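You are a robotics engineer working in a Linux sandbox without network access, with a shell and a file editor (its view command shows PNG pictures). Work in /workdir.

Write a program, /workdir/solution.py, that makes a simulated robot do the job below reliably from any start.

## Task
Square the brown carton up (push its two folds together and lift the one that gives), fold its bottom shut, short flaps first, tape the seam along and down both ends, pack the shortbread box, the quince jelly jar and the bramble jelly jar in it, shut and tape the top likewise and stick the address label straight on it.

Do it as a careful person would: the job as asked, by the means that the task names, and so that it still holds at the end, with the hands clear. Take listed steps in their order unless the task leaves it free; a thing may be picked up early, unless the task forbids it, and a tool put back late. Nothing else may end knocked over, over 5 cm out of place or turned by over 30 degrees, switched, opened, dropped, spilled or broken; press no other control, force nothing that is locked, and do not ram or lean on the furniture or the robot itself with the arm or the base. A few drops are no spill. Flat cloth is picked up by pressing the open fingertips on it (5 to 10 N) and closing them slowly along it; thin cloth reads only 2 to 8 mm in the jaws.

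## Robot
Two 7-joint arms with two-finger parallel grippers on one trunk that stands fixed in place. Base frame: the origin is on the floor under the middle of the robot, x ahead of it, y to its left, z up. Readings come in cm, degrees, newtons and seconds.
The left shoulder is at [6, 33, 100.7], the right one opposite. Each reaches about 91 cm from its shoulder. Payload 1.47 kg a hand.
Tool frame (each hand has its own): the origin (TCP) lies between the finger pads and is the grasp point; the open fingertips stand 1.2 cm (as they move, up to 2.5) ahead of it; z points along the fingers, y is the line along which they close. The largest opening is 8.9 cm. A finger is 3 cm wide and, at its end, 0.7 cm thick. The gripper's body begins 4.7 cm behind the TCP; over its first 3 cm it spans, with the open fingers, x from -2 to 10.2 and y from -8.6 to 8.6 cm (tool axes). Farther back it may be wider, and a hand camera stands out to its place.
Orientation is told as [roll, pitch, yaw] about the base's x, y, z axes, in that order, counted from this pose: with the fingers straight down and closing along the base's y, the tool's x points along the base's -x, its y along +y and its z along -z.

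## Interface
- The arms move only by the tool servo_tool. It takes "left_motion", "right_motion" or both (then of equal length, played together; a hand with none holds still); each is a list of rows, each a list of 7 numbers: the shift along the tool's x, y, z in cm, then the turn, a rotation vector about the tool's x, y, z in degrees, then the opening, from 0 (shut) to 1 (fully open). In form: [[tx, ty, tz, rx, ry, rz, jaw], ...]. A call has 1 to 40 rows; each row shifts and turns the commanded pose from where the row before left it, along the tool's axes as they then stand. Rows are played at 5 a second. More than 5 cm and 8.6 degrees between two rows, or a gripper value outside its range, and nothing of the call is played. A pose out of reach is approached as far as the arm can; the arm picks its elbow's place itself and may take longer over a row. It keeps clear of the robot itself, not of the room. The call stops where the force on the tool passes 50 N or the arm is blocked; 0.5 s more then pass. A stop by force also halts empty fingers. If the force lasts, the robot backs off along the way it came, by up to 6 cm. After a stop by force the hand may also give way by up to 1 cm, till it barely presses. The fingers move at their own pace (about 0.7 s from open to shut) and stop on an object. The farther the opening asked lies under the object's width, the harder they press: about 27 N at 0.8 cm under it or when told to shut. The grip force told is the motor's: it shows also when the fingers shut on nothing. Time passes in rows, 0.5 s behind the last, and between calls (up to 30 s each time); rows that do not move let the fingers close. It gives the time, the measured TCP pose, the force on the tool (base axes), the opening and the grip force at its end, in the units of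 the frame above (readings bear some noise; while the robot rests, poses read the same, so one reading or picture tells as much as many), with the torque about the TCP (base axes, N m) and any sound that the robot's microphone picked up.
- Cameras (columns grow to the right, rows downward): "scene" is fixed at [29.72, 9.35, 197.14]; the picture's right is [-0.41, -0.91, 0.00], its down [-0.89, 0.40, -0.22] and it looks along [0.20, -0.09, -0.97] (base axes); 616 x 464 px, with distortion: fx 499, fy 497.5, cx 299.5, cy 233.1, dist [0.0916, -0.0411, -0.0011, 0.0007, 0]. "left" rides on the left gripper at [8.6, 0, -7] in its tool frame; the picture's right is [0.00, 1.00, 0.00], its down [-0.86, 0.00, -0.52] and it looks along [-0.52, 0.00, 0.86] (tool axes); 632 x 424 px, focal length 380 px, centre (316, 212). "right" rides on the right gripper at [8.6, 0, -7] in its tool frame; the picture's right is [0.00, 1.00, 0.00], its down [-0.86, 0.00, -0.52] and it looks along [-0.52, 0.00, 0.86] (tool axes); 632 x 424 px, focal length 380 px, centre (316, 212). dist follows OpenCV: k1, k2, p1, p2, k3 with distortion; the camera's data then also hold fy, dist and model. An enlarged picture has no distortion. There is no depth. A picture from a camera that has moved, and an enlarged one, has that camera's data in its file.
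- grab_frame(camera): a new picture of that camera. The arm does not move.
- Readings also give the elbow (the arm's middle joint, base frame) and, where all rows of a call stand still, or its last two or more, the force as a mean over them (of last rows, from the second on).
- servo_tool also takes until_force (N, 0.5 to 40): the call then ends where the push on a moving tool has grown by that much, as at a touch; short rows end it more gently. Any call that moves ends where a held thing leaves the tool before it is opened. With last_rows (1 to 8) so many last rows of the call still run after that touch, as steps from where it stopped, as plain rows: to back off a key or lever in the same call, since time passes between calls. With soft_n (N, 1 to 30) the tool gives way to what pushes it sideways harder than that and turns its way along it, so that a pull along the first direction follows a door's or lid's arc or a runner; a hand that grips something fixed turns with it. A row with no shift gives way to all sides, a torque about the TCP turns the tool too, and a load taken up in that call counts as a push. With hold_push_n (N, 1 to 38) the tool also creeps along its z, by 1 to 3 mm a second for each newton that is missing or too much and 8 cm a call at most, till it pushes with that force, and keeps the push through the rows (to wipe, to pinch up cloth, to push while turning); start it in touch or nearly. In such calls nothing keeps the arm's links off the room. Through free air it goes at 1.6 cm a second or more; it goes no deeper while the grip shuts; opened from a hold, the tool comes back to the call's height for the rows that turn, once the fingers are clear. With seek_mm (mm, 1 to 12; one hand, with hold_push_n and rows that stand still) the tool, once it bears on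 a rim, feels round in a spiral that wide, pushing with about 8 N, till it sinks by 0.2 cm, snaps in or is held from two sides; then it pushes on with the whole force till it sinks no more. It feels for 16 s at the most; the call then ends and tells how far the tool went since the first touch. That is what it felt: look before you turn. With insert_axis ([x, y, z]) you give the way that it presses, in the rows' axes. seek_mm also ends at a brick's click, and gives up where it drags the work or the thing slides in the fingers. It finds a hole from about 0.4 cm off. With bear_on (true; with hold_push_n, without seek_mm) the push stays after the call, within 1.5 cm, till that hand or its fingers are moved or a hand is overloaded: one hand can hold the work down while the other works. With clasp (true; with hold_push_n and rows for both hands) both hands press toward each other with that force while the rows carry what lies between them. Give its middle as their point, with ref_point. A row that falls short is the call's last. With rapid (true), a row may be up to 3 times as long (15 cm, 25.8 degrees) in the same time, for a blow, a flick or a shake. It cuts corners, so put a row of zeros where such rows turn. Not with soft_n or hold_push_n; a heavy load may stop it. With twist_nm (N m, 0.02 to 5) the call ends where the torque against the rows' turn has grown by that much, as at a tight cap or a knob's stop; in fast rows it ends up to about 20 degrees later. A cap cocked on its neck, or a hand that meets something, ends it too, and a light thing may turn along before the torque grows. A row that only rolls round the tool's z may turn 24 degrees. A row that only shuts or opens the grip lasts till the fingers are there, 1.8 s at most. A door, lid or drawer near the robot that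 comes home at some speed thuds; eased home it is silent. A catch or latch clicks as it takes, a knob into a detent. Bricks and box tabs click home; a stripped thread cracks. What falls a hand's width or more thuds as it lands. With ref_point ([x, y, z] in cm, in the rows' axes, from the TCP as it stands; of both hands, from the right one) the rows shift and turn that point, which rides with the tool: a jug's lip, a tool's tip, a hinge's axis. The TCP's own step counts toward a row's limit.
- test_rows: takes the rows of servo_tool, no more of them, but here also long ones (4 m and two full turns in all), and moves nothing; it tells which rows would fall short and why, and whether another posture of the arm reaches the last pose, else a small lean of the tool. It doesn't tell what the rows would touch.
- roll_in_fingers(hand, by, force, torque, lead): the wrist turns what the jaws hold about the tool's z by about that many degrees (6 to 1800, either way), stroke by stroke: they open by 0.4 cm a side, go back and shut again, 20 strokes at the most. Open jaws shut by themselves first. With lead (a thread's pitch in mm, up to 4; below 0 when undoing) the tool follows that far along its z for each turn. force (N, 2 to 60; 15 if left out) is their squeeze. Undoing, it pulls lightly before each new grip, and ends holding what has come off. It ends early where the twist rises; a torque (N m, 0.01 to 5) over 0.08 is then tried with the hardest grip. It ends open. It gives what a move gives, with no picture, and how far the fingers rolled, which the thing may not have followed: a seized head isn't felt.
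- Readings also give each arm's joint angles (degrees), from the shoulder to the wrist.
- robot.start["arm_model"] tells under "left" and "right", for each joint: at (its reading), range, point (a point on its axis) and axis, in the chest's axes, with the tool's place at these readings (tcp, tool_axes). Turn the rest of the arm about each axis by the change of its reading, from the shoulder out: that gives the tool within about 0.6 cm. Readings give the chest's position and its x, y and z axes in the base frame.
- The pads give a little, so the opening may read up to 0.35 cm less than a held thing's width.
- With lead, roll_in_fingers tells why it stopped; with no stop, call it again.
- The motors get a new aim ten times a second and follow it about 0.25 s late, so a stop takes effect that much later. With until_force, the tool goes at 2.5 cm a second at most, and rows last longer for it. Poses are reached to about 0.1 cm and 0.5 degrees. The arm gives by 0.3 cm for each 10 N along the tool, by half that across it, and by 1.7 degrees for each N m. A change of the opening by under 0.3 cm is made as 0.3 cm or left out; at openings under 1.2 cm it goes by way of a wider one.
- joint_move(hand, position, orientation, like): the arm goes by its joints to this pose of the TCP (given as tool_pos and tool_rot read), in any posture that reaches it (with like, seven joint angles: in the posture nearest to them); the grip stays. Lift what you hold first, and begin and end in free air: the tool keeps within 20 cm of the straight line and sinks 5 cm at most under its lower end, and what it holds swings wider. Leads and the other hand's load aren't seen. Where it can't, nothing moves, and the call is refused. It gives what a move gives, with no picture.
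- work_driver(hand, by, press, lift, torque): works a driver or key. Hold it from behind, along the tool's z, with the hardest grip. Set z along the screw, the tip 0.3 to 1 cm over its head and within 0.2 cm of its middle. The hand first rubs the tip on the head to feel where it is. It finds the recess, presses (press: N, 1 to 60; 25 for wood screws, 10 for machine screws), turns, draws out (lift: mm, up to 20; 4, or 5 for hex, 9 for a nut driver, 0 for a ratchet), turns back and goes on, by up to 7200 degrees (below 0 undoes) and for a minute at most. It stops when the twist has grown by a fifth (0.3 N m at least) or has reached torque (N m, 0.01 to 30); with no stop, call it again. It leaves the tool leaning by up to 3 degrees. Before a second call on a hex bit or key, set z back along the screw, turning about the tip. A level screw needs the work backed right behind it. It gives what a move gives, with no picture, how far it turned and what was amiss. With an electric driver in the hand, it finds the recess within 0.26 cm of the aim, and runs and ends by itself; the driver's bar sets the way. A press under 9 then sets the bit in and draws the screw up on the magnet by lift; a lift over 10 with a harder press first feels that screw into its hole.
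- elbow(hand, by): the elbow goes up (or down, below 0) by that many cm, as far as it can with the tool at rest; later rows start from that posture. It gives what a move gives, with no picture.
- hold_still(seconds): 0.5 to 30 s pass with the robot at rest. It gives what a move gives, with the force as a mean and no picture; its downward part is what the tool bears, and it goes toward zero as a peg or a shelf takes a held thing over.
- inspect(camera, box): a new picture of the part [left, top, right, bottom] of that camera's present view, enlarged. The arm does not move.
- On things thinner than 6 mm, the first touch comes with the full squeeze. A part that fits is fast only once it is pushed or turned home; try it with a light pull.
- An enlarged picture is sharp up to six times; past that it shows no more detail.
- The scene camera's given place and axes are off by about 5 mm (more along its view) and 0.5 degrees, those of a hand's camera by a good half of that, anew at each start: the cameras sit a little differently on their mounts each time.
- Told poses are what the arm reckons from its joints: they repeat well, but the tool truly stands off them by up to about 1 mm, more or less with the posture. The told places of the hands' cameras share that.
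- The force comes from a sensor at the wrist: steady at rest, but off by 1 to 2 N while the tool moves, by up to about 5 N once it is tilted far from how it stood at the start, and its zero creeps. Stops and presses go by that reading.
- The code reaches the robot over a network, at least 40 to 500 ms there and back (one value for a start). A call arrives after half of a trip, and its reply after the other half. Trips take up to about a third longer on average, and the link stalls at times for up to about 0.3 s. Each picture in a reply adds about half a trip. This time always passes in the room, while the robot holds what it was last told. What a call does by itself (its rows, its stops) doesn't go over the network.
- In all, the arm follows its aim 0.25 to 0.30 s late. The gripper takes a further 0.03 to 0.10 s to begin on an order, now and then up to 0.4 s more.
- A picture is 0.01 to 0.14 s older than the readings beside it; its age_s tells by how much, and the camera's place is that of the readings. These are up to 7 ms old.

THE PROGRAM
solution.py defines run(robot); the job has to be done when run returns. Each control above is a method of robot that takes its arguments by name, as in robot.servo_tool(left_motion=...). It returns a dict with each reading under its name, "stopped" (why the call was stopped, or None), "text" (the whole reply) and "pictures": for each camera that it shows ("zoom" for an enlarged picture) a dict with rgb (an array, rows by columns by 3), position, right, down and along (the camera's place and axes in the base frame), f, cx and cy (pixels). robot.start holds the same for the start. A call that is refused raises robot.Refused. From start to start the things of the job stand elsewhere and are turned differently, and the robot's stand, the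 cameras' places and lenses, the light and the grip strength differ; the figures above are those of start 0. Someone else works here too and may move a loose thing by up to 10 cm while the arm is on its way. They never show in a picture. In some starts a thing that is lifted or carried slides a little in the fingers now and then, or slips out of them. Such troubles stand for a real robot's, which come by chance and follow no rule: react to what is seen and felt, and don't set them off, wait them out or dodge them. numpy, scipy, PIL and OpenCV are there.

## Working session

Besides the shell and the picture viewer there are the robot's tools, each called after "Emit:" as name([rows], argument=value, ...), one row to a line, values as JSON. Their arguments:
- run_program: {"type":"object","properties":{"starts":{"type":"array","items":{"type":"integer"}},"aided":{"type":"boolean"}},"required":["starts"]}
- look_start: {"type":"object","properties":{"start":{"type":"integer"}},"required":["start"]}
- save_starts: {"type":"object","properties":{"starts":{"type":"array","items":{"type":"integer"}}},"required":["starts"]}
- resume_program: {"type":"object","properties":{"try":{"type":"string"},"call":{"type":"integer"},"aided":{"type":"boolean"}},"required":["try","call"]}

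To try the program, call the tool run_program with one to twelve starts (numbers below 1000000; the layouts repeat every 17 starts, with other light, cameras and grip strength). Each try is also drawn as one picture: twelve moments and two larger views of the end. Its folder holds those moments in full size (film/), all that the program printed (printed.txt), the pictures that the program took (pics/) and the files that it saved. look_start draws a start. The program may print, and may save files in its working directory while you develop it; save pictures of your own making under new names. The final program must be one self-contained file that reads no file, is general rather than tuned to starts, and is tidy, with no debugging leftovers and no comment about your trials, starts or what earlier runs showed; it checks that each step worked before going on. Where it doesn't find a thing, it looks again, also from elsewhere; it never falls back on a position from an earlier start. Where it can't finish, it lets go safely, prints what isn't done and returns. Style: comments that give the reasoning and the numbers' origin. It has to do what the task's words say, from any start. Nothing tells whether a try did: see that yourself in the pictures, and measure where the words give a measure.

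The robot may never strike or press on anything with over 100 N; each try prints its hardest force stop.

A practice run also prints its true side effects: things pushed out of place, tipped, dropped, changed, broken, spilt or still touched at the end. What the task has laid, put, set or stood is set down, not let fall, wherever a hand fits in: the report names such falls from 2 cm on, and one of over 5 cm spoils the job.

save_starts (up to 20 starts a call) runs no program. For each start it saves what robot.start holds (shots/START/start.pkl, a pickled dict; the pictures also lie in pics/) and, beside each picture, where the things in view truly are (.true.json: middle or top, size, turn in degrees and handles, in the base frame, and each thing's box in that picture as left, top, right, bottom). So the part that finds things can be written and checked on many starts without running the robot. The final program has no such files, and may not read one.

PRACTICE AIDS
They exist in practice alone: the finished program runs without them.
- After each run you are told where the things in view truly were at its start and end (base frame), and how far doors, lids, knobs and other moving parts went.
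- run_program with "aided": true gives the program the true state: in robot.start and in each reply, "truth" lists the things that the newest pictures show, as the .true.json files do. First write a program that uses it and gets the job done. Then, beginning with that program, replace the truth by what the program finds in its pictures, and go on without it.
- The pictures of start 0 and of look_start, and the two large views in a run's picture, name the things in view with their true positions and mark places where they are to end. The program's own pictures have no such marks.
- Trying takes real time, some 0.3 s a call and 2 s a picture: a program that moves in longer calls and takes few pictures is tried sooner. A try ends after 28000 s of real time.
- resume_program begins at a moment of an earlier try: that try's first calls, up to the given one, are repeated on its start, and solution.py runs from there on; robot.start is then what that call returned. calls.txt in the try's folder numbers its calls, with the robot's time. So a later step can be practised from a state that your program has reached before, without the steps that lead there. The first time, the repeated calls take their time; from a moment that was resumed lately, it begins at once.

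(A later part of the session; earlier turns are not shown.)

```bash
cd /workdir; cat src/p1_see.py
```

```text
# ---------------------------------------------------------------- seeing
#
# Only the hands' cameras are used: they are the truer ones and can go close.
# Each thing is a set of convex bodies of one colour. Its outline is first slid
# over a plan of the table, and then drawn onto the edges in the pictures.

PLAN_STEP = 0.5
PLAN_X = np.arange(35, 105, PLAN_STEP)  # all that the arms reach, and a margin
PLAN_Y = np.arange(-100, 100, PLAN_STEP)
MOUNT_ERROR = vec(*[math.radians(0.3)] * 3, 0.25, 0.25, 0.5)  # of a hand's camera, as specified


class View:
    """A picture with its pixels sorted by colour."""

    def __init__(self, picture, mount):
        self.mount = mount  # turn and shift that correct the camera's told place; shared
        self.eye = vec(*picture["position"])
        self.axes = np.array([picture[k] for k in ("right", "down", "along")], float)
        self.focal, self.centre = picture["f"], vec(picture["cx"], picture["cy"])
        self.size = picture["rgb"].shape[:2]
        # Log ratios of the channels, less those of the green table top, depend neither on
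        # the light's strength nor on its cast. The limits lie midway between the colours.
        logs = np.log(cv2.GaussianBlur(picture["rgb"].astype(np.float32), (0, 0), 0.8) + 4)
        light, red, blue = logs[..., 1], logs[..., 0] - logs[..., 1], logs[..., 2] - logs[..., 1]
        top = (abs(red + 0.12) < 0.16) & (abs(blue + 0.2) < 0.22) & (red + blue < -0.12) & (light > 3.8)
        if not top.any():
            top[:] = True
        light, red, blue = (c - np.median(c[top]) for c in (light, red, blue))
        self.light, self.red, self.blue = light, red, blue
        table = (red > -0.25) & (red - blue < 0.33) & (red + blue < 0.14) & (blue < 0.16) & (light > -1.2)
        dark = (light < -0.9) & (abs(red) < 0.6) & ~table
        white = (light > 0.3) & (red + blue > 0.08) & (red < 0.4)
        self.masks = {
            "table": table,
            "ground": table | ((red > 0.4) & (red < 0.95) & (blue > -0.36 * red) & (light > -1.5)),  # or the floor
            "dark": dark,
            "card": (red > 0.15) & (red < 0.9) & (blue < -0.42 * red) & (red - blue > 0.33),
            "red": ((red + 2.5 * blue > 0.9) & (red > 0.5) & (light + red > -0.7)
                    | (red > 0.38) & (blue > 0.08) & (light > -0.2)),  # or pink with glare
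            "blue": (blue - red > 0.35) & (blue > 0.2) & (red < 0),
            "green": (red < -0.25) & (blue < 0),
            "white": white,
        }
        for name in ("red", "blue", "white"):  # print and glare count as part of a thing
            mask = cv2.medianBlur(self.masks[name].astype(np.uint8), 3)
            for rim in cv2.findContours(mask, cv2.RETR_EXTERNAL, cv2.CHAIN_APPROX_SIMPLE)[0]:
                hull = cv2.convexHull(rim)
                whole = cv2.contourArea(rim) > 0.8 * cv2.contourArea(hull)
                cv2.drawContours(mask, [hull if whole else rim], -1, 1, cv2.FILLED)
            self.masks[name] = mask > 0
        self.masks["gun"] = self.masks["red"] | ((red - blue > 1.15) & ~dark)  # its handle, hub and orange tape
        # The box is green round white panels, which join its parts where glare has split them.
        green = cv2.medianBlur(self.masks["green"].astype(np.uint8), 3)
        _, patches = cv2.connectedComponents(cv2.dilate(green | self.masks["white"], np.ones((5, 5), np.uint8)))
        for patch in np.unique(patches[green > 0]):
            cv2.fillConvexPoly(green, cv2.convexHull(cv2.findNonZero(green * (patches == patch))), 1)
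        self.masks["green"] = green > 0

    def against(self, colour):
        """Where a thing of that colour surely is not.

        Card bears tape and print and has dark edges; glare may whiten any colour.
        """
        if colour == "card":
            return self.masks["ground"]
        return ~self.masks[colour] & ((self.light < 0.3) | (colour == "white"))

    def project(self, points, mount=None):
        mount = self.mount if mount is None else mount
        local = (points - self.eye) @ self.axes.T
        local = local + np.cross(mount[:3], local) + mount[3:]
        return self.centre - 0.5 + self.focal * local[..., :2] / np.maximum(local[..., 2:], 1)

    def sample(self, image, pixels):
        """The image at these pixels; zero outside the picture."""
        return cv2.remap(image.astype(np.float32), pixels.astype(np.float32), None, cv2.INTER_LINEAR)

    def plan(self, image, height):
        """The image laid onto the plan's grid at that height."""
        grid = np.dstack(np.broadcast_arrays(PLAN_X[:, None], PLAN_Y[None], height))
        return self.sample(image, self.project(grid))


def slab(corner, *edges):
    return np.array([corner + i * edges[0] + j * edges[1] + k * edges[2]
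                     for i in (0, 1) for j in (0, 1) for k in (0, 1)])


def block(middle, size):
    return slab(vec(*middle) - vec(*size) / 2, *np.diag(size))


def drum(middle, radius, low, high):
    return np.array([vec(*middle, z) + heading(a) * radius for a in range(0, 360, 15) for z in (low, high)])


def carton_bodies(skew, first, second):
    """The twelve panels: x along the carton, z toward the first end, origin between the walls.

    skew is the angle between the walls; first and second are how far the flaps of the two
    ends are folded in, in the order front (-y), +x, back, -x.
    """
    across = heading(skew) * WIDTH
    start = -X * LENGTH / 2 - Y * WIDTH / 2
    corners = [start, start + X * LENGTH, start + X * LENGTH + across, start + across]
    bodies = []
    for i in range(4):
        a, b = corners[i], corners[(i + 1) % 4]
        along = unit(b - a)
        out = vec(along[1], -along[0], 0)
        height = SHORT_WALL if i % 2 else LONG_WALL
        lap, inset = 0.15, 0.22  # a wall runs on past its crease; a flap stops short of it
        bodies.append(slab(a - along * lap - UP * height / 2, b - a + 2 * lap * along, UP * height, out * BOARD))
        for end, angle in ((UP, first[i]), (-UP, second[i])):
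            bodies.append(slab(a + along * inset + end * height / 2, b - a - 2 * inset * along,
                               (end * cosd(angle) - out * sind(angle)) * FLAP,
                               (out * cosd(angle) + end * sind(angle)) * BOARD))
    return bodies


# bodies(*form) gives the bodies over the origin on the table. form holds the expected values
# of what may bend, slack their spread. level is the height at which the plan is searched,
# period the turn after which the thing looks the same (0 if round).
Shape = namedtuple("Shape", "colour bodies level period form slack", defaults=((), ()))
Found = namedtuple("Found", "at yaw form match")


def lying(skew, slack, far_shut=False):
    """The carton on a long wall, its origin under that wall's middle; form: skew, flaps."""
    def bodies(skew, *flaps):
        onto_side = np.array([[1, 0, 0], [0, 0, -1], [0, 1, 0]])
        return [b @ onto_side.T + UP * SIDE for b in carton_bodies(skew, flaps[:4], flaps[4:])]
    flaps = [0] * 4 + [90 * far_shut] * 4
    return Shape("card", bodies, 0.5 + 6 * sind(skew), 360 if far_shut or skew < 80 else 180,
                 (skew, *flaps), (slack, *[0.1 + slack / 4] * 8))


def standing(foot, short=0, far=0, near=0, slack=6):
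    """The carton on an end, foot under the walls' middle; form: skew, upper flaps, lower flaps."""
    def bodies(skew, *flaps):
        return [b - X * WIDTH / 2 * cosd(skew) + UP * foot for b in carton_bodies(skew, flaps[:4], flaps[4:])]
    lower, give = (90, 0.1) if foot == SHUT_END else (0, 2)
    return Shape("card", bodies, foot, 180, (90, near, short, far, short, *[lower] * 4),
                 (1.5, *[slack] * 4, *[give] * 4))


def label_at(height, droop=0, slack=0.1):
    """The label with its middle at that height and its +x end hanging down; form: height, droop."""
    def bodies(height, droop):
        return [block((0, 0, 0), (10, 5.6, 0.02)) @ turn(Y, droop).T + UP * height]
    return Shape("white", bodies, height, 360 if droop else 180, (height, droop), (slack, 10 * slack))


def gun_stance(roll, pitch, height):
    """The gun rolled about its length and with its nose raised, its origin under the middle of its
    tape roll, which is that high; form: roll, pitch, height."""
    parts = (block((-12.2, -2.8, 0), (12.8, 1.9, 2.6)), drum((0, 0), 5.35, -2.45, 2.45),  # handle and roll
             drum((10.5, -6.0), 1.2, -2.45, 2.45),  # the roller, and the tape that runs to it
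             slab(vec(4.1, 3.4, -2.4), vec(7.3, -8.6, 0), UP * 4.8, X * 0.02))

    def bodies(roll, pitch, height):
        return [part @ (turn(Y, -pitch) @ turn(X, roll)).T + UP * height for part in parts]
    return Shape("gun", bodies, height, 360, (roll, pitch, height), (4, 8, 0.3))


# The other things, measured on them. The gun's origin is under the middle of its handle.
FLAT, SQUARED, SEALED = lying(2, 0.5), lying(85, 5), standing(SHUT_END, 90, 90, 90, 3)
HUB = vec(12.95, 2.78, 5.45)  # the top of the tape roll's red middle
GUN = Shape("red", lambda: [block((0.6, 0, 2.9), (12.8, 1.9, 2.6)), drum(HUB[:2], 3.58, HUB[2] - 0.1, HUB[2])], 5, 360)
# After a fall it lies flat or stands on either edge, with its tail on the table or on another thing.
GUN_STANCES = [gun_stance(*form) for form in ((0, 0, 2.9), (-90, 22, 5.35), (-90, 0, 5.35), (90, 7, 5.9), (90, -20, 6.1))]
LABEL = label_at(7.5)  # on its stand
SHORTBREAD = Shape("green", lambda: [block((0, 0, 2.25), (11, 5, 4.5))], 3, 180)
QUINCE, BRAMBLE = (Shape(c, lambda: [drum((0, 0), 2.25, 5.0, 6.0)], 5.5, 0) for c in ("red", "blue"))  # their lids


def fallen_lid(colour):
    """The lid of a jar that lies on its side, with its axis along x."""
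    return Shape(colour, lambda: [drum((0, 0), 2.25, -0.5, 0.5) @ turn(Y, 90) + UP * 2.6], 3, 180)


def placed(shape, table, x, y, yaw, *form):
    spin = turn(UP, yaw).T
    return [b @ spin + vec(x, y, table) for b in shape.bodies(*form)]


def silhouette(size, outlines):
    mask = np.zeros(size, np.uint8)
    for points in outlines:
        cv2.fillConvexPoly(mask, cv2.convexHull(np.round(points * 16).astype(np.int32)), 1, shift=4)
    return mask


def search_plan(views, shape, table, guess, yaws, radius):
    """The x, y and yaw at which the thing's colour best fills its outline and ends at it."""
    level = table + shape.level
    evidence = []
    for view in views:
        mine = view.masks[shape.colour]
        hidden = view.masks["dark"] & ~mine & (shape.colour != "white")  # behind a finger
        evidence.append(view.plan(np.where(mine, 1, -1) * ~hidden, level))
    witnesses = sum(view.plan(np.ones(view.size), level) for view in views)
    allowed = np.hypot(PLAN_X[:, None] - guess[0], PLAN_Y[None] - guess[1]) < radius
    half = 60  # cells; the flat carton reaches 25 cm from its origin
    best = (-np.inf,)
    for yaw in yaws:
        bodies = placed(shape, table, *guess[:2], yaw, *shape.form)
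        score = 0
        for view, seen in zip(views, evidence):
            cast = [view.eye + (b - view.eye) * (level - view.eye[2]) / (b[:, 2:] - view.eye[2]) for b in bodies]
            inner = silhouette((2 * half + 1,) * 2, [(c[:, 1::-1] - guess[1::-1]) / PLAN_STEP + half for c in cast])
            ring = cv2.dilate(inner, np.ones((5, 5), np.uint8)) - inner
            pattern = (inner / inner.sum() - ring / ring.sum()).astype(np.float32)
            score = score + cv2.filter2D(seen, -1, pattern, borderType=cv2.BORDER_CONSTANT)
        score /= np.maximum(1, cv2.filter2D(witnesses, -1, abs(pattern) / 2))  # the mean over the views
        i, j = np.unravel_index(np.argmax(np.where(allowed, score, -np.inf)), allowed.shape)
        best = max(best, (score[i, j], PLAN_X[i], PLAN_Y[j], yaw))
    return vec(*best[1:])


def edge_matches(view, shape, bodies, span):
    """Points on the outline (as weights on the bodies' corners), their outward normals, and how
    many pixels out from each the picture's edge lies (nan where there is none within span)."""
    outlines = [view.project(b) for b in bodies]
    corners = np.vstack(outlines)
    weights, normals, first = [], [], 0
    for points in outlines:
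        hull = cv2.convexHull(points.astype(np.float32), returnPoints=False).ravel() + first
        for i, j in zip(hull, np.roll(hull, -1)):
            step = corners[j] - corners[i]
            count = int(np.clip(np.linalg.norm(step) / 4 + 0.5, 0, 100))
            for share in (np.arange(count) + 0.5) / max(count, 1):
                row = np.zeros(len(corners))
                row[[i, j]] = 1 - share, share
                weights.append(row)
                normals.append(unit(step) @ [[0, -1], [1, 0]])
        first += len(points)
    weights, normals = np.reshape(weights, (-1, len(corners))), np.reshape(normals, (-1, 2))
    if len(weights):
        beyond = (weights @ corners)[:, None] + normals[:, None] * vec(2, 4)[:, None]
        free = view.sample(1 - silhouette(view.size, outlines), beyond).min(1) > 0.6
        weights, normals = weights[free], normals[free]
    if not len(weights):
        return weights, normals, np.zeros(0)
    steps = np.arange(-span - 3, span + 4.0)
    lines = (weights @ corners)[:, None] + normals[:, None] * steps[:, None]
    mine = view.sample(view.masks[shape.colour], lines)
    rest = view.sample(view.against(shape.colour), lines)
    edge = ((rest[:, 3:-3] < 0.5) & (rest[:, 4:-2] >= 0.5) & (rest[:, 6:] >= 0.5)
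            & (np.maximum(mine[:, :-6], mine[:, 2:-4]) > 0.5))
    where = steps[3:-3] + (0.5 - rest[:, 3:-3]) / np.maximum(rest[:, 4:-2] - rest[:, 3:-3], 1e-3)
    where = np.where(edge, where, np.inf)
    offsets = where[np.arange(len(where)), np.argmin(abs(where), 1)]
    return weights, normals, np.where(np.isfinite(offsets), offsets, np.nan)


def agreement(views, shape, bodies):
    """Near 1 if the colour fills the outline and ends there, to 0.3 cm; parts out of view count against it."""
    right = wrong = in_view = 0
    for view in views:
        outlines = [view.project(b) for b in bodies]
        corners = np.vstack(outlines)
        in_view += np.mean(np.all((corners > 0) & (corners < view.size[::-1]), 1))
        inside = silhouette(view.size, outlines)
        cm = view.focal / np.linalg.norm(bodies[0].mean(0) - view.eye)
        depth, gap = (cv2.distanceTransform(m, cv2.DIST_L2, 3) / cm for m in (inside, 1 - inside))
        mine = view.masks[shape.colour]
        hidden = view.masks["dark"] & ~mine
        right += np.sum(mine & (depth > 0))
        wrong += (np.sum(view.against(shape.colour) & ~hidden & (depth > 0.3)) + np.sum(mine & (gap > 0.3) & (gap < 2))
                  + 0.1 * np.sum(hidden & (depth > 0.3)))
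    return min(1, in_view) * right / max(1, right + 5 * wrong)


def fit(views, shape, table, pose, mounts=()):
    """Draws the outline onto the pictures' edges by robust least squares, from pose on.

    The given camera mounts are fitted along with it and corrected in place.
    """
    own = 3 + len(shape.form)
    values = np.concatenate([pose, shape.form, *mounts])
    prior = np.concatenate([pose, shape.form, np.zeros(6 * len(mounts))])
    spread = np.concatenate([[5, 5, 20], shape.slack, *[MOUNT_ERROR] * len(mounts)])

    def projected(values):
        corners = np.vstack(placed(shape, table, *values[:own]))
        trial = {id(m): values[own + 6 * k:own + 6 * k + 6] for k, m in enumerate(mounts)}
        return [view.project(corners, trial.get(id(view.mount))) for view in views]

    for span in (18, 14, 10, 7, 5, 4, 3, 3):
        bodies = placed(shape, table, *values[:own])
        matches = [edge_matches(view, shape, bodies, span) for view in views]
        offsets = np.concatenate([m[2] for m in matches])
        seen = np.isfinite(offsets)
        if seen.sum() < 12:
            return Found(vec(*values[:2], table), values[2], values[3:own], 0.0)

        def outward(values):
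            return np.concatenate([np.sum(w @ p * n, 1) for (w, n, _), p in zip(matches, projected(values))])[seen]

        base = outward(values)
        slope = np.array([outward(values + d) - base for d in np.diag(spread * 1e-3)]).T * 1e3
        step = np.zeros(len(values))
        for _ in range(4):
            # Neighbours on one edge share their error, so each counts as good to 2 pixels only.
            trust = 1 / (1 + ((offsets[seen] - slope @ step) / (span / 3)) ** 2) / 2 ** 2
            step = np.linalg.solve(slope.T * trust @ slope + np.eye(len(step)),
                                   slope.T * trust @ offsets[seen] + (prior - values) / spread)
        values = values + step * spread
        for k, mount in enumerate(mounts):
            mount[:] = values[own + 6 * k:own + 6 * k + 6]
    match = agreement(views, shape, placed(shape, table, *values[:own]))
    return Found(vec(*values[:2], table), values[2], values[3:own], match)


def find(views, shape, table, guess, yaw=0, radius=200, yaw_range=180):
    """Looks for the thing within radius of guess and yaw_range of yaw."""
    reach = min(yaw_range, shape.period / 2)
    x, y, yaw = search_plan(views, shape, table, guess, yaw + np.arange(-reach, reach + 1, 10), radius)
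    yaws = yaw + np.arange(-6, 7, 3) if shape.period else [0]
    return fit(views, shape, table, search_plan(views, shape, table, vec(x, y), yaws, 5))
```

```bash
cd /workdir; cat src/p2_move.py
```

```text
# ---------------------------------------------------------------- moving

Pose = namedtuple("Pose", "at axes jaw", defaults=(None,))  # of the TCP; jaw None: as it is
STROKE = 8.88  # the jaws' full opening
HALF_FINGER = 1.5
MOST_ROWS = 40  # in one call
CAMERA_AT = vec(8.6, 0, -7)  # in the tool's frame, with the picture's right, down and depth
CAMERA_AXES = np.array([[0, 1, 0], [-0.856, 0, -0.517], [-0.517, 0, 0.856]])
READY = {"left": vec(55, 31, 106), "right": vec(55, -31, 106)}  # 10 cm above the tallest carton
EASY_JOINTS = (0, 10, 0, 100, 0, 70, 0)  # elbow up and every joint far from its ends
# From the arm's model: upper arm and forearm (65) less a margin, and the wrist's middle,
# which lies behind the TCP and beside the tool's axis.
ARM, WRIST, WRIST_OFFSET = 63.0, 24.7, 7.6


class Setback(Exception):
    """A move went otherwise than meant; the step may be tried afresh."""


class Dropped(Setback):
    """The held thing has left the fingers."""


def tips_at(point, axes, jaw):
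    """The pose that has the middle between the fingertips at point.

    The fingers swing on links of 5.5 cm, so they reach farther the more they close.
    """
    ahead = math.sqrt(5.5 ** 2 - (jaw * STROKE / 2 - 0.9) ** 2) - 2.98
    return Pose(point - axes[:, 2] * ahead, axes, jaw)


def camera_at(eye, target, up=X):
    """The pose, with open fingers, from which the hand's camera looks from eye at target."""
    along = unit(target - eye)
    right = unit(np.cross(along, up))
    axes = np.column_stack([right, np.cross(along, right), along]) @ CAMERA_AXES
    axes = Rotation.from_matrix(axes).as_matrix()
    return Pose(eye - axes @ CAMERA_AT, axes, 1)


def shifted(pose, shift, jaw=None):
    return Pose(pose.at + shift, pose.axes, pose.jaw if jaw is None else jaw)


def beyond_reach(hand, pose):
    x, y, z = pose.axes.T @ (pose.at - SHOULDER[hand])
    return max(0, math.hypot(math.hypot(x, y) - WRIST_OFFSET, z - WRIST) - ARM)


def within_reach(hand, pose):
    """The pose, drawn in toward the shoulder as far as the arm needs."""
    inward = -heading(bearing(pose.at - pose.axes[:, 2] * WRIST - SHOULDER[hand]))
    for _ in range(3):
        pose = shifted(pose, inward * beyond_reach(hand, pose))
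    return pose


def leant(hand, pose):
    """The pose, with the wrist tipped toward the shoulder as far as the arm needs, and that angle."""
    axis = np.cross(pose.at - SHOULDER[hand], UP)
    for angle in range(46):
        tipped = pose._replace(axes=turn(axis, angle) @ pose.axes)
        if not beyond_reach(hand, tipped):
            break
    return tipped, angle


class Arms:
    """Moves the hands through poses in the base frame and keeps track of where they are told to be.

    That is not where they are: the arms give like springs, and a push is made by aiming
    into the thing.
    """

    def __init__(self, robot):
        self.robot = robot
        self.last = robot.start
        self.aim = {hand: Pose(None, None, 1) for hand in HANDS}
        self.carrying = None  # the hand that holds a thing; no move changes its grip
        self.heard = []
        self.settle()

    def measured(self, hand):
        return Pose(vec(*self.last[hand + "_tool_pos"]), rpy(*self.last[hand + "_tool_rot"]), self.aim[hand].jaw)

    def force(self, hand):
        return vec(*self.last[hand + "_ft_force"])

    def width(self, hand):
        return self.last[hand + "_grip_width"]

    def settle(self, hands=HANDS):
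        """Takes the measured pose for the aim, as the robot does after a stop."""
        for hand in hands:
            self.aim[hand] = self.measured(hand)

    def note(self, reply):
        """Takes in a move's reply, and returns why it was stopped, if it was."""
        self.last = reply
        self.heard += re.findall(r"rip|snap|thud", " ".join(re.findall(r"heard: (.*)", reply["text"])))
        hand = self.carrying
        if hand and re.search(rf"\({hand} hand\): the held thing left|^(?!.*hand\)).*held thing left", reply["stopped"] or ""):
            self.carrying = None
            self.settle()
            raise Dropped(f"the {hand} hand lost what it held")
        return reply["stopped"]

    def interpolate(self, paths, step, swing):
        """One pose a row for each hand; the hands pass their n-th waypoints together."""
        trails = {hand: [self.aim[hand]] for hand in paths}
        for k in range(max(map(len, paths.values()))):
            legs = {}
            for hand, path in paths.items():
                here, there = trails[hand][-1], path[min(k, len(path) - 1)]
                legs[hand] = (here, there.at - here.at, Rotation.from_matrix(here.axes.T @ there.axes).as_rotvec(),
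                              here.jaw if there.jaw is None or hand == self.carrying else there.jaw)
            count = max(1, *(math.ceil(max(np.linalg.norm(shift) / step, np.degrees(np.linalg.norm(spin)) / swing))
                             for _, shift, spin, _ in legs.values()))
            for hand, (here, shift, spin, jaw) in legs.items():
                trails[hand] += [Pose(here.at + shift * s, here.axes @ cv2.Rodrigues(spin * s)[0], jaw)
                                 for s in np.arange(1, count + 1) / count]
        return {hand: trail[1:] for hand, trail in trails.items()}

    def rows(self, hand, trail):
        rows = []
        for here, there in zip([self.aim[hand]] + trail, trail):
            spin = Rotation.from_matrix(here.axes.T @ there.axes).as_rotvec(degrees=True)
            rows.append([float(v) for v in (*here.axes.T @ (there.at - here.at), *spin, min(1, max(0, there.jaw)))])
        return rows

    def move(self, step=4.0, swing=8.0, touch=None, **paths):
        """Plays lists of poses (left=, right=), at most step cm and swing degrees a row.

        With touch, it ends where the push has grown by that much, and returns whether it did.
        """
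        trails, shortfalls = self.interpolate(paths, step, swing), 0
        while trails:
            motions = {hand + "_motion": self.rows(hand, trail[:MOST_ROWS]) for hand, trail in trails.items()}
            before = dict(self.aim)
            stop = self.note(self.robot.servo_tool(**motions, **({"until_force": touch} if touch else {})))
            text = self.last["text"]
            row = re.search(r"(?:stopped in|as far as the arm can:) row (\d+)", text)
            done = min(int(row[1]) if row else MOST_ROWS, *map(len, trails.values()))
            self.aim.update({hand: trail[done - 1] for hand, trail in trails.items()})
            short = re.findall(r"(left|right) hand out of reach", text)
            self.settle(HANDS if stop else short)
            shortfalls += bool(short)
            if "as was asked" in text:
                return True
            if stop and "left the tool" not in text:
                raise Setback(f"the arm was stopped: {stop}")
            if "leant on" in text or shortfalls > 2:
                raise Setback("the arm met something or fell short")
            rest = {hand: trail[done:] for hand, trail in trails.items() if trail[done:]}
            if stop:
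                # Card that only passed between the fingers counts as held too. Go on, and
                # give a resting hand back the push that the stop took from it.
                rest = {hand: trails[hand][done - 1:] if hand in trails else [before[hand]] for hand in HANDS}
            trails = rest and self.interpolate(rest, step * 1.05, swing * 1.05)
        return False

    def go(self, hand, *poses, **options):
        return self.move(**{hand: poses}, **options)

    def shift(self, hand, shift, **options):
        return self.go(hand, shifted(self.aim[hand], shift), **options)

    def approach(self, **options):
        """A move through what should be free air. 10 N is twice the sensor's error on the move."""
        if self.move(touch=10, **options):
            raise Setback("something was in the way")

    def grip(self, hand, jaw):
        self.go(hand, *[self.aim[hand]._replace(jaw=jaw)] * 2)

    def press(self, hand, normal, force, zero, stiffness=15, limit=2.5):
        """Creeps against a face until it pushes back with that force; at most limit cm."""
        gone = 0
        for _ in range(14):
            missing = force - (self.force(hand) - zero) @ normal
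            if abs(missing) < max(1, 0.12 * force):
                break
            creep = float(np.clip(missing / stiffness, -0.5, 0.5))
            gone += creep
            if gone > limit:
                raise Setback("what was to be pressed gave way")
            self.shift(hand, -normal * creep)
        return gone

    def travel(self, hand, pose, like=EASY_JOINTS):
        """A long way through free air. It goes by the joints, which rows would wind up to their ends."""
        pose = within_reach(hand, pose)
        goal = dict(hand=hand, position=pose.at.tolist(), like=[float(q) for q in like],
                    orientation=Rotation.from_matrix(pose.axes @ FINGERS_DOWN).as_euler("xyz", degrees=True).tolist())
        # From a stretched or twisted posture there may be no way. Rows then bring the hand high
        # in front of its shoulder, where it has room to swing, and next lower its fingers.
        here = self.aim[hand]
        roomy = here._replace(at=READY[hand] + UP * 6)
        lowered = roomy._replace(axes=cv2.Rodrigues(np.cross(UP, here.axes[:, 2]))[0] @ here.axes)
        for detour in (roomy, lowered, None):
            try:
                stop = self.note(self.robot.joint_move(**goal))
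                break
            except self.robot.Refused as refusal:
                if detour is None:
                    raise Setback(f"the {hand} arm finds no way: {refusal}") from None
                self.go(hand, within_reach(hand, detour))
        self.settle(HANDS if stop else [hand])
        if stop:
            raise Setback(f"the arm was stopped: {stop}")
        if pose.jaw not in (None, self.aim[hand].jaw):
            self.grip(hand, pose.jaw)

    def raise_elbow(self, hand):
        with contextlib.suppress(self.robot.Refused):  # it is as high as it goes
            self.settle(HANDS if self.note(self.robot.elbow(hand=hand, by=8)) else [hand])

    def ready(self, hand):
        if np.linalg.norm(self.aim[hand].at - READY[hand]) > 1:
            self.travel(hand, Pose(READY[hand], rpy(0, 0, 180)))
```

```bash
cd /workdir; sed -n 1,430p src/p3_job.py
```

```text
# ---------------------------------------------------------------- the job

TABLE_HEIGHT = 74.0  # a standard bench; the first touch makes it exact
WORK_X = 61.5  # the carton is well on the table here, and both arms reach all its sides
CROSSWISE = -90  # the carton's yaw when its length runs from left to right
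GOOD_MATCH = 0.72  # a true fit gives over 0.85, one on another thing under 0.6

# width is where the fingers grip, radius covers the footprint, lean is how far the hand leans
# on it, and slot is its place in the carton: along, across, and the hand's yaw to the carton.
Good = namedtuple("Good", "name shape width height radius lean slot")
GOODS = (Good("shortbread box", SHORTBREAD, 5.0, 4.5, 6.0, 0, (3.3, 0.0, 180)),
         Good("quince jelly jar", QUINCE, 4.5, 6.0, 2.6, 8, (-3.3, 2.95, 180)),
         Good("bramble jelly jar", BRAMBLE, 4.5, 6.0, 2.6, 8, (-3.3, -2.95, 0)))
UPRIGHT_REACH = 69.5  # from the shoulder, with the fingers straight down and the elbow still bent

# The gun is held from above near the front of its handle, as close to its centre of weight as
# the fingers get. The lower edge of its nose and the roller's axle are given in the tool's frame.
GUN_LENGTH, HANDLE_WIDTH = 24.5, 1.9  # the length from the middle of the handle to the nose
NOSE, TAIL, ROLLER, ROLLER_RADIUS = vec(-21.7, 0, 3.1), 8.7, vec(-20.5, -3.17, 0.2), 1.2
PINCHED = 3.2  # from the label's middle to the fingertips
TAPE_DOWN = 4.2  # how far the tape goes down the ends: nearly half the wall


def carton_axes(yaw):
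    """Along the carton, to the robot's right, and across it, away from the robot."""
    return heading(yaw), heading(yaw + 90)


def flap_stances(foot):
    """The upright carton from open to shut. A flap springs back by nearly half of its fold."""
    return [standing(foot, *flaps) for flaps in ((0, 0, 0), (50, 0, 0), (86, 50, 0), (86, 50, 50))]


def clasp(middle, yaw, gap, pitch, toe):
    """Both hands with their fingertips gap outside the short walls, toed in toward middle.

    Two spread fingertips a side hold the carton against turning between them.
    """
    along, across = carton_axes(yaw)
    poses = {}
    for hand, out, lift, inward in zip(HANDS, (-along, along), np.broadcast_to(pitch, 2), np.broadcast_to(toe, 2)):
        forward = across * sind(lift) - UP * cosd(lift)
        axes = frame(forward * cosd(inward) - out * sind(inward), out)
        poses[hand] = tips_at(middle + out * (END + gap) + axes[:, 0] * HALF_FINGER, axes, 0.4)
    return poses


def on_nose(nose, yaw, pitch):
    """The right hand's pose with the gun's nose there, pointing along yaw and down by pitch."""
    axes = frame(-UP * cosd(pitch) - heading(yaw) * sind(pitch), UP * sind(pitch) - heading(yaw) * cosd(pitch))
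    return Pose(nose - axes @ NOSE, axes, 0.6)


def gun_way(gun, home):
    """The right hand's poses from the lying gun till it hangs nose down, and its joints at the first.

    The gun is nose heavy and may swivel in the fingers, so its nose stays close over the table
    until it is upright. It is turned half round, which unwinds the last joint: steeply, to keep
    the handle off the carton, and a little to the left of its home, to keep the roll off the label.
    """
    nose = gun.at + heading(gun.yaw) * GUN_LENGTH
    end = vec(58, home.at[1] + 4.5, gun.at[2] + 3.5)
    outward = bearing(end - SHOULDER["right"])
    spin = wrap(bearing(gun.at - SHOULDER["right"]) - gun.yaw - 179) - 1
    way = [on_nose(nose, gun.yaw, 0)]
    way += [within_reach("right", on_nose(nose + UP * 0.4, gun.yaw + spin * pitch / 600, pitch))
            for pitch in (2, 12, 24, 35)]
    nose = (way[-1].at + way[-1].axes @ NOSE) * vec(1, 1, 0) + UP * end[2]
    spin += wrap(outward + 180 - gun.yaw - spin)
    stations = [(nose + (end - nose) * s, gun.yaw + spin * s, 36 + 21 * sind(gun.yaw + spin * s) ** 2)
                for s in np.linspace(0.12, 1, 9)]
    stations += [(end + vec(x, 0, z), outward + 180, pitch) for x, z, pitch in ((5, 0, 63), (11, 0, 90), (11, 7, 90))]
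    way += [within_reach("right", on_nose(*station)) for station in stations]
    return way, (outward, 20, 0, 80, 0, 80, np.clip(spin, -165, 165))


def pinch(middle, yaw, tilt, jaw=0):
    """The right hand, tilted down, with its fingertips at the near end of a label that lies there."""
    along = heading(yaw)
    return tips_at(middle - along * PINCHED, frame(along * cosd(tilt) - UP * sind(tilt), np.cross(along, UP)), jaw)


def together(stations):
    return {hand: [poses[hand] for poses in stations] for hand in HANDS}


class Job:
    def __init__(self, robot):
        self.robot = robot
        self.arms = Arms(robot)
        self.table = TABLE_HEIGHT
        self.mounts = {hand: np.zeros(6) for hand in HANDS}
        self.views = []  # the newest pictures of the carton, while it has not been touched since
        self.carton = self.gun = self.gun_home = self.label = None
        self.handle = None  # how the gun's handle lay in the fingers when it was gripped
        self.goods = {}
        self.fallen = set()  # the jars that were last seen lying; their place is then that of the lid
        self.free = None  # the plan's cells where the table is bare
        self.put_back = None  # takes what a hand carries back to where it came from

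    # ------------------------------------------------------------ looking

    def picture(self, hand):
        return View(self.robot.grab_frame(camera=hand)["pictures"][hand], self.mounts[hand])

    def look(self, **poses):
        """A picture from each of these poses; the hands then go back to their starting posture."""
        views = []
        for hand, pose in poses.items():
            self.arms.ready("right" if hand == "left" else "left")
            self.arms.travel(hand, pose)
            views.append(self.picture(hand))
        self.arms.ready(hand)
        return views

    def stand_aside(self, hand, room=36):
        side = 1 if hand == "left" else -1
        y = side * max(side * self.carton.at[1] + room, 30)
        self.arms.travel(hand, Pose(vec(48, y, self.table + 37), rpy(0, 10, 180)))

    def overview(self, y):
        """High over the table's front edge: the picture takes in a strip 80 cm wide."""
        return camera_at(vec(48, y, self.table + 50), vec(60, y, self.table))

    def overviews(self, name, hand, views=()):
        """The given pictures, and then new ones of that hand's half of the table, till a thing is found."""
        if views:
            yield views
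        for y in (30, 55, 8, 42):
            yield self.look(**{hand: self.overview(y if hand == "left" else -y)})
        raise Failed(f"the {name} is not to be seen")

    def search(self, shape, name, hand, views=(), **limits):
        for views in self.overviews(name, hand, views):
            found = find(views, shape, self.table, vec(WORK_X, views[0].eye[1]), **limits)
            if found.match > GOOD_MATCH:
                return found

    def carton_view(self, hand):
        """From the front and the side, so that the upright corners stand against the table."""
        x, y = min(self.carton.at[0], 66), self.carton.at[1]
        side = 1 if hand == "left" else -1
        return camera_at(vec(x - 17, y + 17 * side, self.table + 46), vec(x - 3, y + 2 * side, self.table + 6))

    def see_carton(self, *shapes):
        """Finds the carton in whichever of these stances fits best, and returns that one's number."""
        for again in (False, True):
            if again or not self.views:
                self.views = self.look(**{hand: self.carton_view(hand) for hand in HANDS})
            fits = [find(self.views, shape, self.table, self.carton.at, CROSSWISE, 30, 80) for shape in shapes]
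            best = int(np.argmax([found.match for found in fits]))
            moved = flat_distance(fits[best].at, self.carton.at)
            if fits[best].match > GOOD_MATCH / 2:
                self.carton = fits[best]
            if fits[best].match > GOOD_MATCH and (again or moved < 12):
                return best
        raise Failed("the carton does not stand as it should")

    def survey(self):
        for hand in sorted(HANDS, key=lambda h: flat_distance(self.arms.aim[h].at, READY[h]), reverse=True):
            self.arms.ready(hand)
        views = self.look(left=self.overview(28), right=self.overview(-30))
        self.free = sum(view.plan(view.masks["table"], self.table) for view in views) > 0.5
        self.carton = self.search(FLAT, "flat carton", "left", views, yaw=CROSSWISE, yaw_range=80)
        for good in GOODS:
            self.search_good(good, views[:1])
        self.gun = self.search(GUN, "tape gun", "right", views[1:])
        self.label = self.search(LABEL, "label", "right", views[1:])

    def feel_table(self):
        """Touches the table's top on the clear spot nearest to the middle of the work."""
        room = cv2.distanceTransform(self.free.astype(np.uint8), cv2.DIST_L2, 5) * PLAN_STEP
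        far = np.hypot(PLAN_X[:, None] - 58, PLAN_Y[None] - self.gun.at[1] - 6)
        i, j = np.unravel_index(np.argmin(far + 1000 * (room < 3)), far.shape)
        hand = "left" if PLAN_Y[j] > 0 else "right"
        down = tips_at(vec(PLAN_X[i], PLAN_Y[j], self.table), rpy(0, 0, 180), 0)
        self.arms.travel(hand, shifted(down, UP * 18))
        self.arms.go(hand, shifted(down, UP * 4))
        if not self.arms.go(hand, shifted(down, -UP * 2), step=0.3, touch=3):
            raise Setback("the table is not where it was seen")
        felt = self.arms.measured(hand).at[2] - down.at[2]
        self.arms.shift(hand, UP * 18)
        self.arms.ready(hand)
        self.table += felt

    # ------------------------------------------------------------ trying and checking

    def achieve(self, done, action, tries=3):
        """Repeats an action until a look shows that it has worked."""
        trouble = "it did not come out right"
        for _ in range(tries):
            if self.attempt(done):
                return
            try:
                action()
            except Setback as setback:
                trouble = str(setback)
                self.withdraw()
            self.views = []
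        if not self.attempt(done):
            raise Failed(trouble)

    def attempt(self, action, tries=4):
        """Repeats an action that checks itself."""
        for _ in range(tries):
            try:
                return action()
            except Setback as setback:
                trouble = str(setback)
                self.views = []
                self.withdraw()
        raise Failed(trouble)

    def withdraw(self):
        """Brings both hands clear and empty. What one of them still carries goes back to its place."""
        arms = self.arms
        for hand in sorted(HANDS, key=lambda h: h == arms.carrying):
            for let_go in (self.put_back, self.put_back, self.put_down):
                if hand == arms.carrying:
                    with contextlib.suppress(Setback):
                        let_go()
            with contextlib.suppress(Setback):  # the other hand may still come clear
                here = arms.measured(hand)
                if here.at[2] < self.table + 26:
                    back = shifted(here, UP * 1.5 - here.axes[:, 2] * 4)
                    high = shifted(back, UP * max(0, self.table + 28 - back.at[2]))
                    arms.go(hand, within_reach(hand, back), within_reach(hand, high), step=2)
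                if arms.carrying:
                    self.stand_aside(hand, 50)
        for hand in HANDS:
            with contextlib.suppress(Setback):
                arms.ready(hand)

    def put_down(self):
        """The last resort: lowers what is carried until it rests on whatever is below, and lets go."""
        arms, hand = self.arms, self.arms.carrying
        arms.shift(hand, UP * (self.table + 2.5 - arms.aim[hand].at[2]), step=0.5, touch=3)
        arms.carrying = None
        arms.grip(hand, 1)

    # ------------------------------------------------------------ making room

    def work_y(self, beside_gun):
        """So far left of the gun's handle, but no farther right than the left arm reaches."""
        return max(self.gun.at[1] + beside_gun, -5)

    def in_the_way(self, x, y, radius):
        """Whether the flat carton, or the left hand at the carton's end, will pass over this spot.

        The hand and its camera stand out 28 cm from the carton's middle when it clasps, and its
        knuckles would meet the standing flaps when it takes a good from within 18 cm.
        """
        zones = (5, self.work_y(31) + 28), (9, self.work_y(31) + 18), (12, self.work_y(32.5) + 13)
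        return np.any([(x - radius < WORK_X + depth) & (y - radius < edge) for depth, edge in zones], 0)

    def extra_lean(self, good, at):
        """Leaning the hand brings the wrist nearer to the shoulder, for things beyond upright reach."""
        beyond = flat_distance(at, SHOULDER["left"]) - UPRIGHT_REACH
        return max(0, math.degrees(math.asin(np.clip(beyond / WRIST, -1, 0.7))) - good.lean)

    def needs_parking(self, good):
        found = self.goods[good]
        ends = [0] if good.shape.period == 0 else [-3.5, 3.5]  # the box counts as two discs
        discs = [found.at + heading(found.yaw) * end for end in ends]
        return self.extra_lean(good, found.at) > 1 or any(self.in_the_way(x, y, 2.8) for x, y, _ in discs)

    def parking_spot(self, good, farthest=np.inf):
        """The nearest clear spot out of the way, and the height at which the good can get there."""
        x, y = np.meshgrid(PLAN_X, PLAN_Y, indexing="ij")
        start = self.goods[good].at
        room = cv2.distanceTransform(self.free.astype(np.uint8), cv2.DIST_L2, 5) * PLAN_STEP
        reach = np.hypot(x - SHOULDER["left"][0], y - SHOULDER["left"][1])
        usable = (room > good.radius + 2) & (reach < UPRIGHT_REACH - 1) & (x < farthest)
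        usable &= ~self.in_the_way(x, y, good.radius + 0.7)
        length = np.maximum(np.hypot(x - start[0], y - start[1]), 0.1)
        crossed = np.zeros_like(usable)
        for other, found in self.goods.items():
            if other is not good:
                dx, dy = found.at[:2] - start[:2]
                usable &= np.hypot(x - found.at[0], y - found.at[1]) > good.radius + other.radius + 3
                share = np.clip(((x - start[0]) * dx + (y - start[1]) * dy) / length ** 2, 0, 1)
                crossed |= (np.hypot((x - start[0]) * share - dx, (y - start[1]) * share - dy)
                            < good.radius + other.radius + 1.5)
        if not usable.any():
            raise Failed(f"there is no room to put the {good.name} aside")
        best = np.unravel_index(np.argmin(np.where(usable, length + 10 * crossed, np.inf)), x.shape)
        return vec(x[best], y[best], self.table), 8 if crossed[best] else 2

    def mark_free(self, good):
        at = self.goods[good].at
        self.free |= (np.hypot(PLAN_X[:, None] - at[0], PLAN_Y[None] - at[1]) < good.radius + 3) & (
            PLAN_X[:, None] > PLAN_X[self.free.sum(1) > 40][0])

    def make_room(self):
        for good in sorted(GOODS, key=lambda g: -self.goods[g].at[1]):
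            self.achieve(lambda: not self.needs_parking(good), lambda: self.park(good), tries=4)

    def park(self, good):
        self.make_graspable(good)
        start = self.pick(good)
        self.mark_free(good)
        spot, lift = self.parking_spot(good)
        end = start._replace(at=vec(*spot[:2], start.at[2]))
        self.arms.go("left", within_reach("left", shifted(start, UP * lift)), shifted(end, UP * lift), step=2)
        self.set_down(good, end)
        self.goods[good] = self.goods[good]._replace(at=spot)
        self.make_graspable(good)
        self.arms.go("left", within_reach("left", shifted(self.arms.aim["left"], UP * 8)))

    # ------------------------------------------------------------ handling the goods

    def grasp_pose(self, good):
        """The left hand's pose on the good, and its axes once the good hangs square in the jaws."""
        found = self.goods[good]
        outward = bearing(found.at - SHOULDER["left"])
        if good.shape.period:
            yaw = outward + wrap(found.yaw - outward, 180)
        else:
            def clear(yaw):  # the open fingers stand 3.5 to 4.7 cm from the jar's axis
                fingers = [found.at + heading(yaw + 90) * side for side in (-4.1, 4.1)]
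                return min([4.5] + [flat_distance(f, o.at) for f in fingers for g, o in self.goods.items() if g is not good])
            yaw = max((outward + d for d in (0, 25, -25, 50, -50, 75)), key=clear)
        extra = self.extra_lean(good, found.at)
        axes = turn(np.cross(heading(outward), UP), extra) @ rpy(0, good.lean, 180 + yaw)
        at = vec(*found.at[:2], self.table + good.height + 0.6)  # high, to keep the hand above the flaps
        return Pose(at, axes, (good.width + 2.6) / STROKE), rpy(0, good.lean + extra * cosd(yaw - outward), 180 + yaw)

    def see_good(self, good, views, guess, radius):
        """Whether the good shows there; if so, its place is noted."""
        found = find(views, good.shape, self.table, guess, radius=radius)
        if found.match > GOOD_MATCH:
            self.fallen.discard(good)
        elif good.shape.period == 0:
            found = find(views, fallen_lid(good.shape.colour), self.table, guess, radius=radius)
            if found.match < 0.5:  # the jar may hide a part of it
                return False
            self.fallen.add(good)
        else:
            return False
        self.goods[good] = found
        return True

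    def search_good(self, good, views=()):
        for views in self.overviews(good.name, "left", views):
            if self.see_good(good, views, vec(WORK_X + 10, 35), 45):
                return

    def go_over(self, grasp):
        """Brings the open left hand 9 cm behind that pose, by a high way if it has far to go."""
        above, here = within_reach("left", shifted(grasp, -grasp.axes[:, 2] * 9, 1)), self.arms.aim["left"]
        if flat_distance(here.at, above.at) > 5 or np.trace(here.axes.T @ above.axes) < 2:  # turned by 60
            self.arms.go("left", within_reach("left", shifted(here, UP * max(0, self.table + 24 - here.at[2]))))
            self.arms.travel("left", above._replace(at=vec(*above.at[:2], self.table + 26)))
        self.arms.go("left", above)
        return above

    def hover(self, good):
        """Finds the good from close over it, until it stays where it was seen."""
        for _ in range(4):
            before = self.goods[good]
            above = self.go_over(self.grasp_pose(good)[0])
            for aside in (0, 12, -12):  # glare on its top moves with the camera
                if aside:
                    eye = above.at + above.axes @ (CAMERA_AT + Y * aside) + UP * 10
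                    way = shifted(above, UP * 12), camera_at(eye, before.at, above.axes[:, 0])
                    self.arms.go("left", *[within_reach("left", pose) for pose in way])
                if self.see_good(good, [self.picture("left")], before.at, 14):
                    break
            else:
                self.search_good(good)
            if flat_distance(self.goods[good].at, before.at) < 2:
                return
        raise Setback(f"the {good.name} does not stay in its place")

    def make_graspable(self, good):
        """Finds the good anew, and sets right what a fall or another hand has done to it."""
        for _ in range(3):
            self.hover(good)
            found = self.goods[good]
            crosswise = abs(sind(found.yaw - bearing(found.at - SHOULDER["left"]))) if good.shape.period else 0
            if good in self.fallen:
                self.stand_up(good)
            elif self.extra_lean(good, found.at) * crosswise > 13:  # the far finger would pass over it
                self.draw_near(good)
            else:
                return
        raise Setback(f"the {good.name} cannot be taken as it lies")

    def draw_near(self, good):
        """Slides the box into upright reach under the spread fingertips, clear of the other goods."""
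        arms, found = self.arms, self.goods[good]
        outward, beyond = bearing(found.at - SHOULDER["left"]), flat_distance(found.at, SHOULDER["left"]) - UPRIGHT_REACH
        end = max((found.at - heading(outward + d) * beyond for d in (0, 20, -20)), key=lambda at: min(
            [10] + [flat_distance(at, other.at) for other in self.goods.values() if other is not found]))
        axes = rpy(0, self.extra_lean(good, found.at) + 3, 180 + outward)
        top = tips_at(found.at + UP * good.height + axes[:, 0] * HALF_FINGER, axes, 0.3)
        self.go_over(shifted(top, UP * 2))
        arms.approach(left=[shifted(top, UP)], step=1)
        arms.press("left", UP, 7, arms.force("left"))
        arms.shift("left", end - found.at, step=1)
        arms.shift("left", UP * 6)
        self.goods[good] = found._replace(at=end)

    def stand_up(self, good):
        """Takes a fallen jar by its body and stands it on a clear spot near the table's front edge.

        The hand leans over the lid by 15 degrees at first, and the other way by 66 at last, where it
        nearly touches the table. The jar rights itself from what is left of the quarter turn.
        """
        arms, lid = self.arms, self.goods[good].at
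        view, = self.look(left=camera_at(lid + vec(-1, 0, 32), lid))
        if not self.see_good(good, [view], lid, 14) or good not in self.fallen:
            return
        lid, axis = self.goods[good].at, heading(self.goods[good].yaw)
        sides = np.array([[lid + axis * s * side + UP * good.radius for s in np.linspace(1.5, 5, 15)] for side in (1, -1)])
        bare = view.sample(view.masks["table"], view.project(sides)).sum(1)
        axis *= 1 if bare[0] > bare[1] else -1  # from the base to the lid, beyond which the table shows
        held = 3.2  # the fingers take it that far from its base
        grasp, _ = leant("left", Pose(lid - axis * (5.5 - held) + UP * 3.3, frame(-UP * cosd(15) - axis * sind(15), axis), 0.9))
        self.mark_free(good)
        spot, _ = self.parking_spot(good, WORK_X - 2)
        yaw = 180 + bearing(spot - SHOULDER["left"])
        end = Pose(spot + UP * (held + 0.5), rpy(0, 66, yaw))
        self.take(good, grasp, 2 * good.radius, grasp)
        arms.go("left", within_reach("left", shifted(grasp, UP * 20)))
        arms.travel("left", Pose(end.at + UP * 22, rpy(0, 0, yaw)))
        arms.go("left", shifted(end, UP * 12), shifted(end, UP * 2), step=2)
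        arms.go("left", shifted(end, -UP), step=0.3, touch=3)
        arms.carrying = None
```

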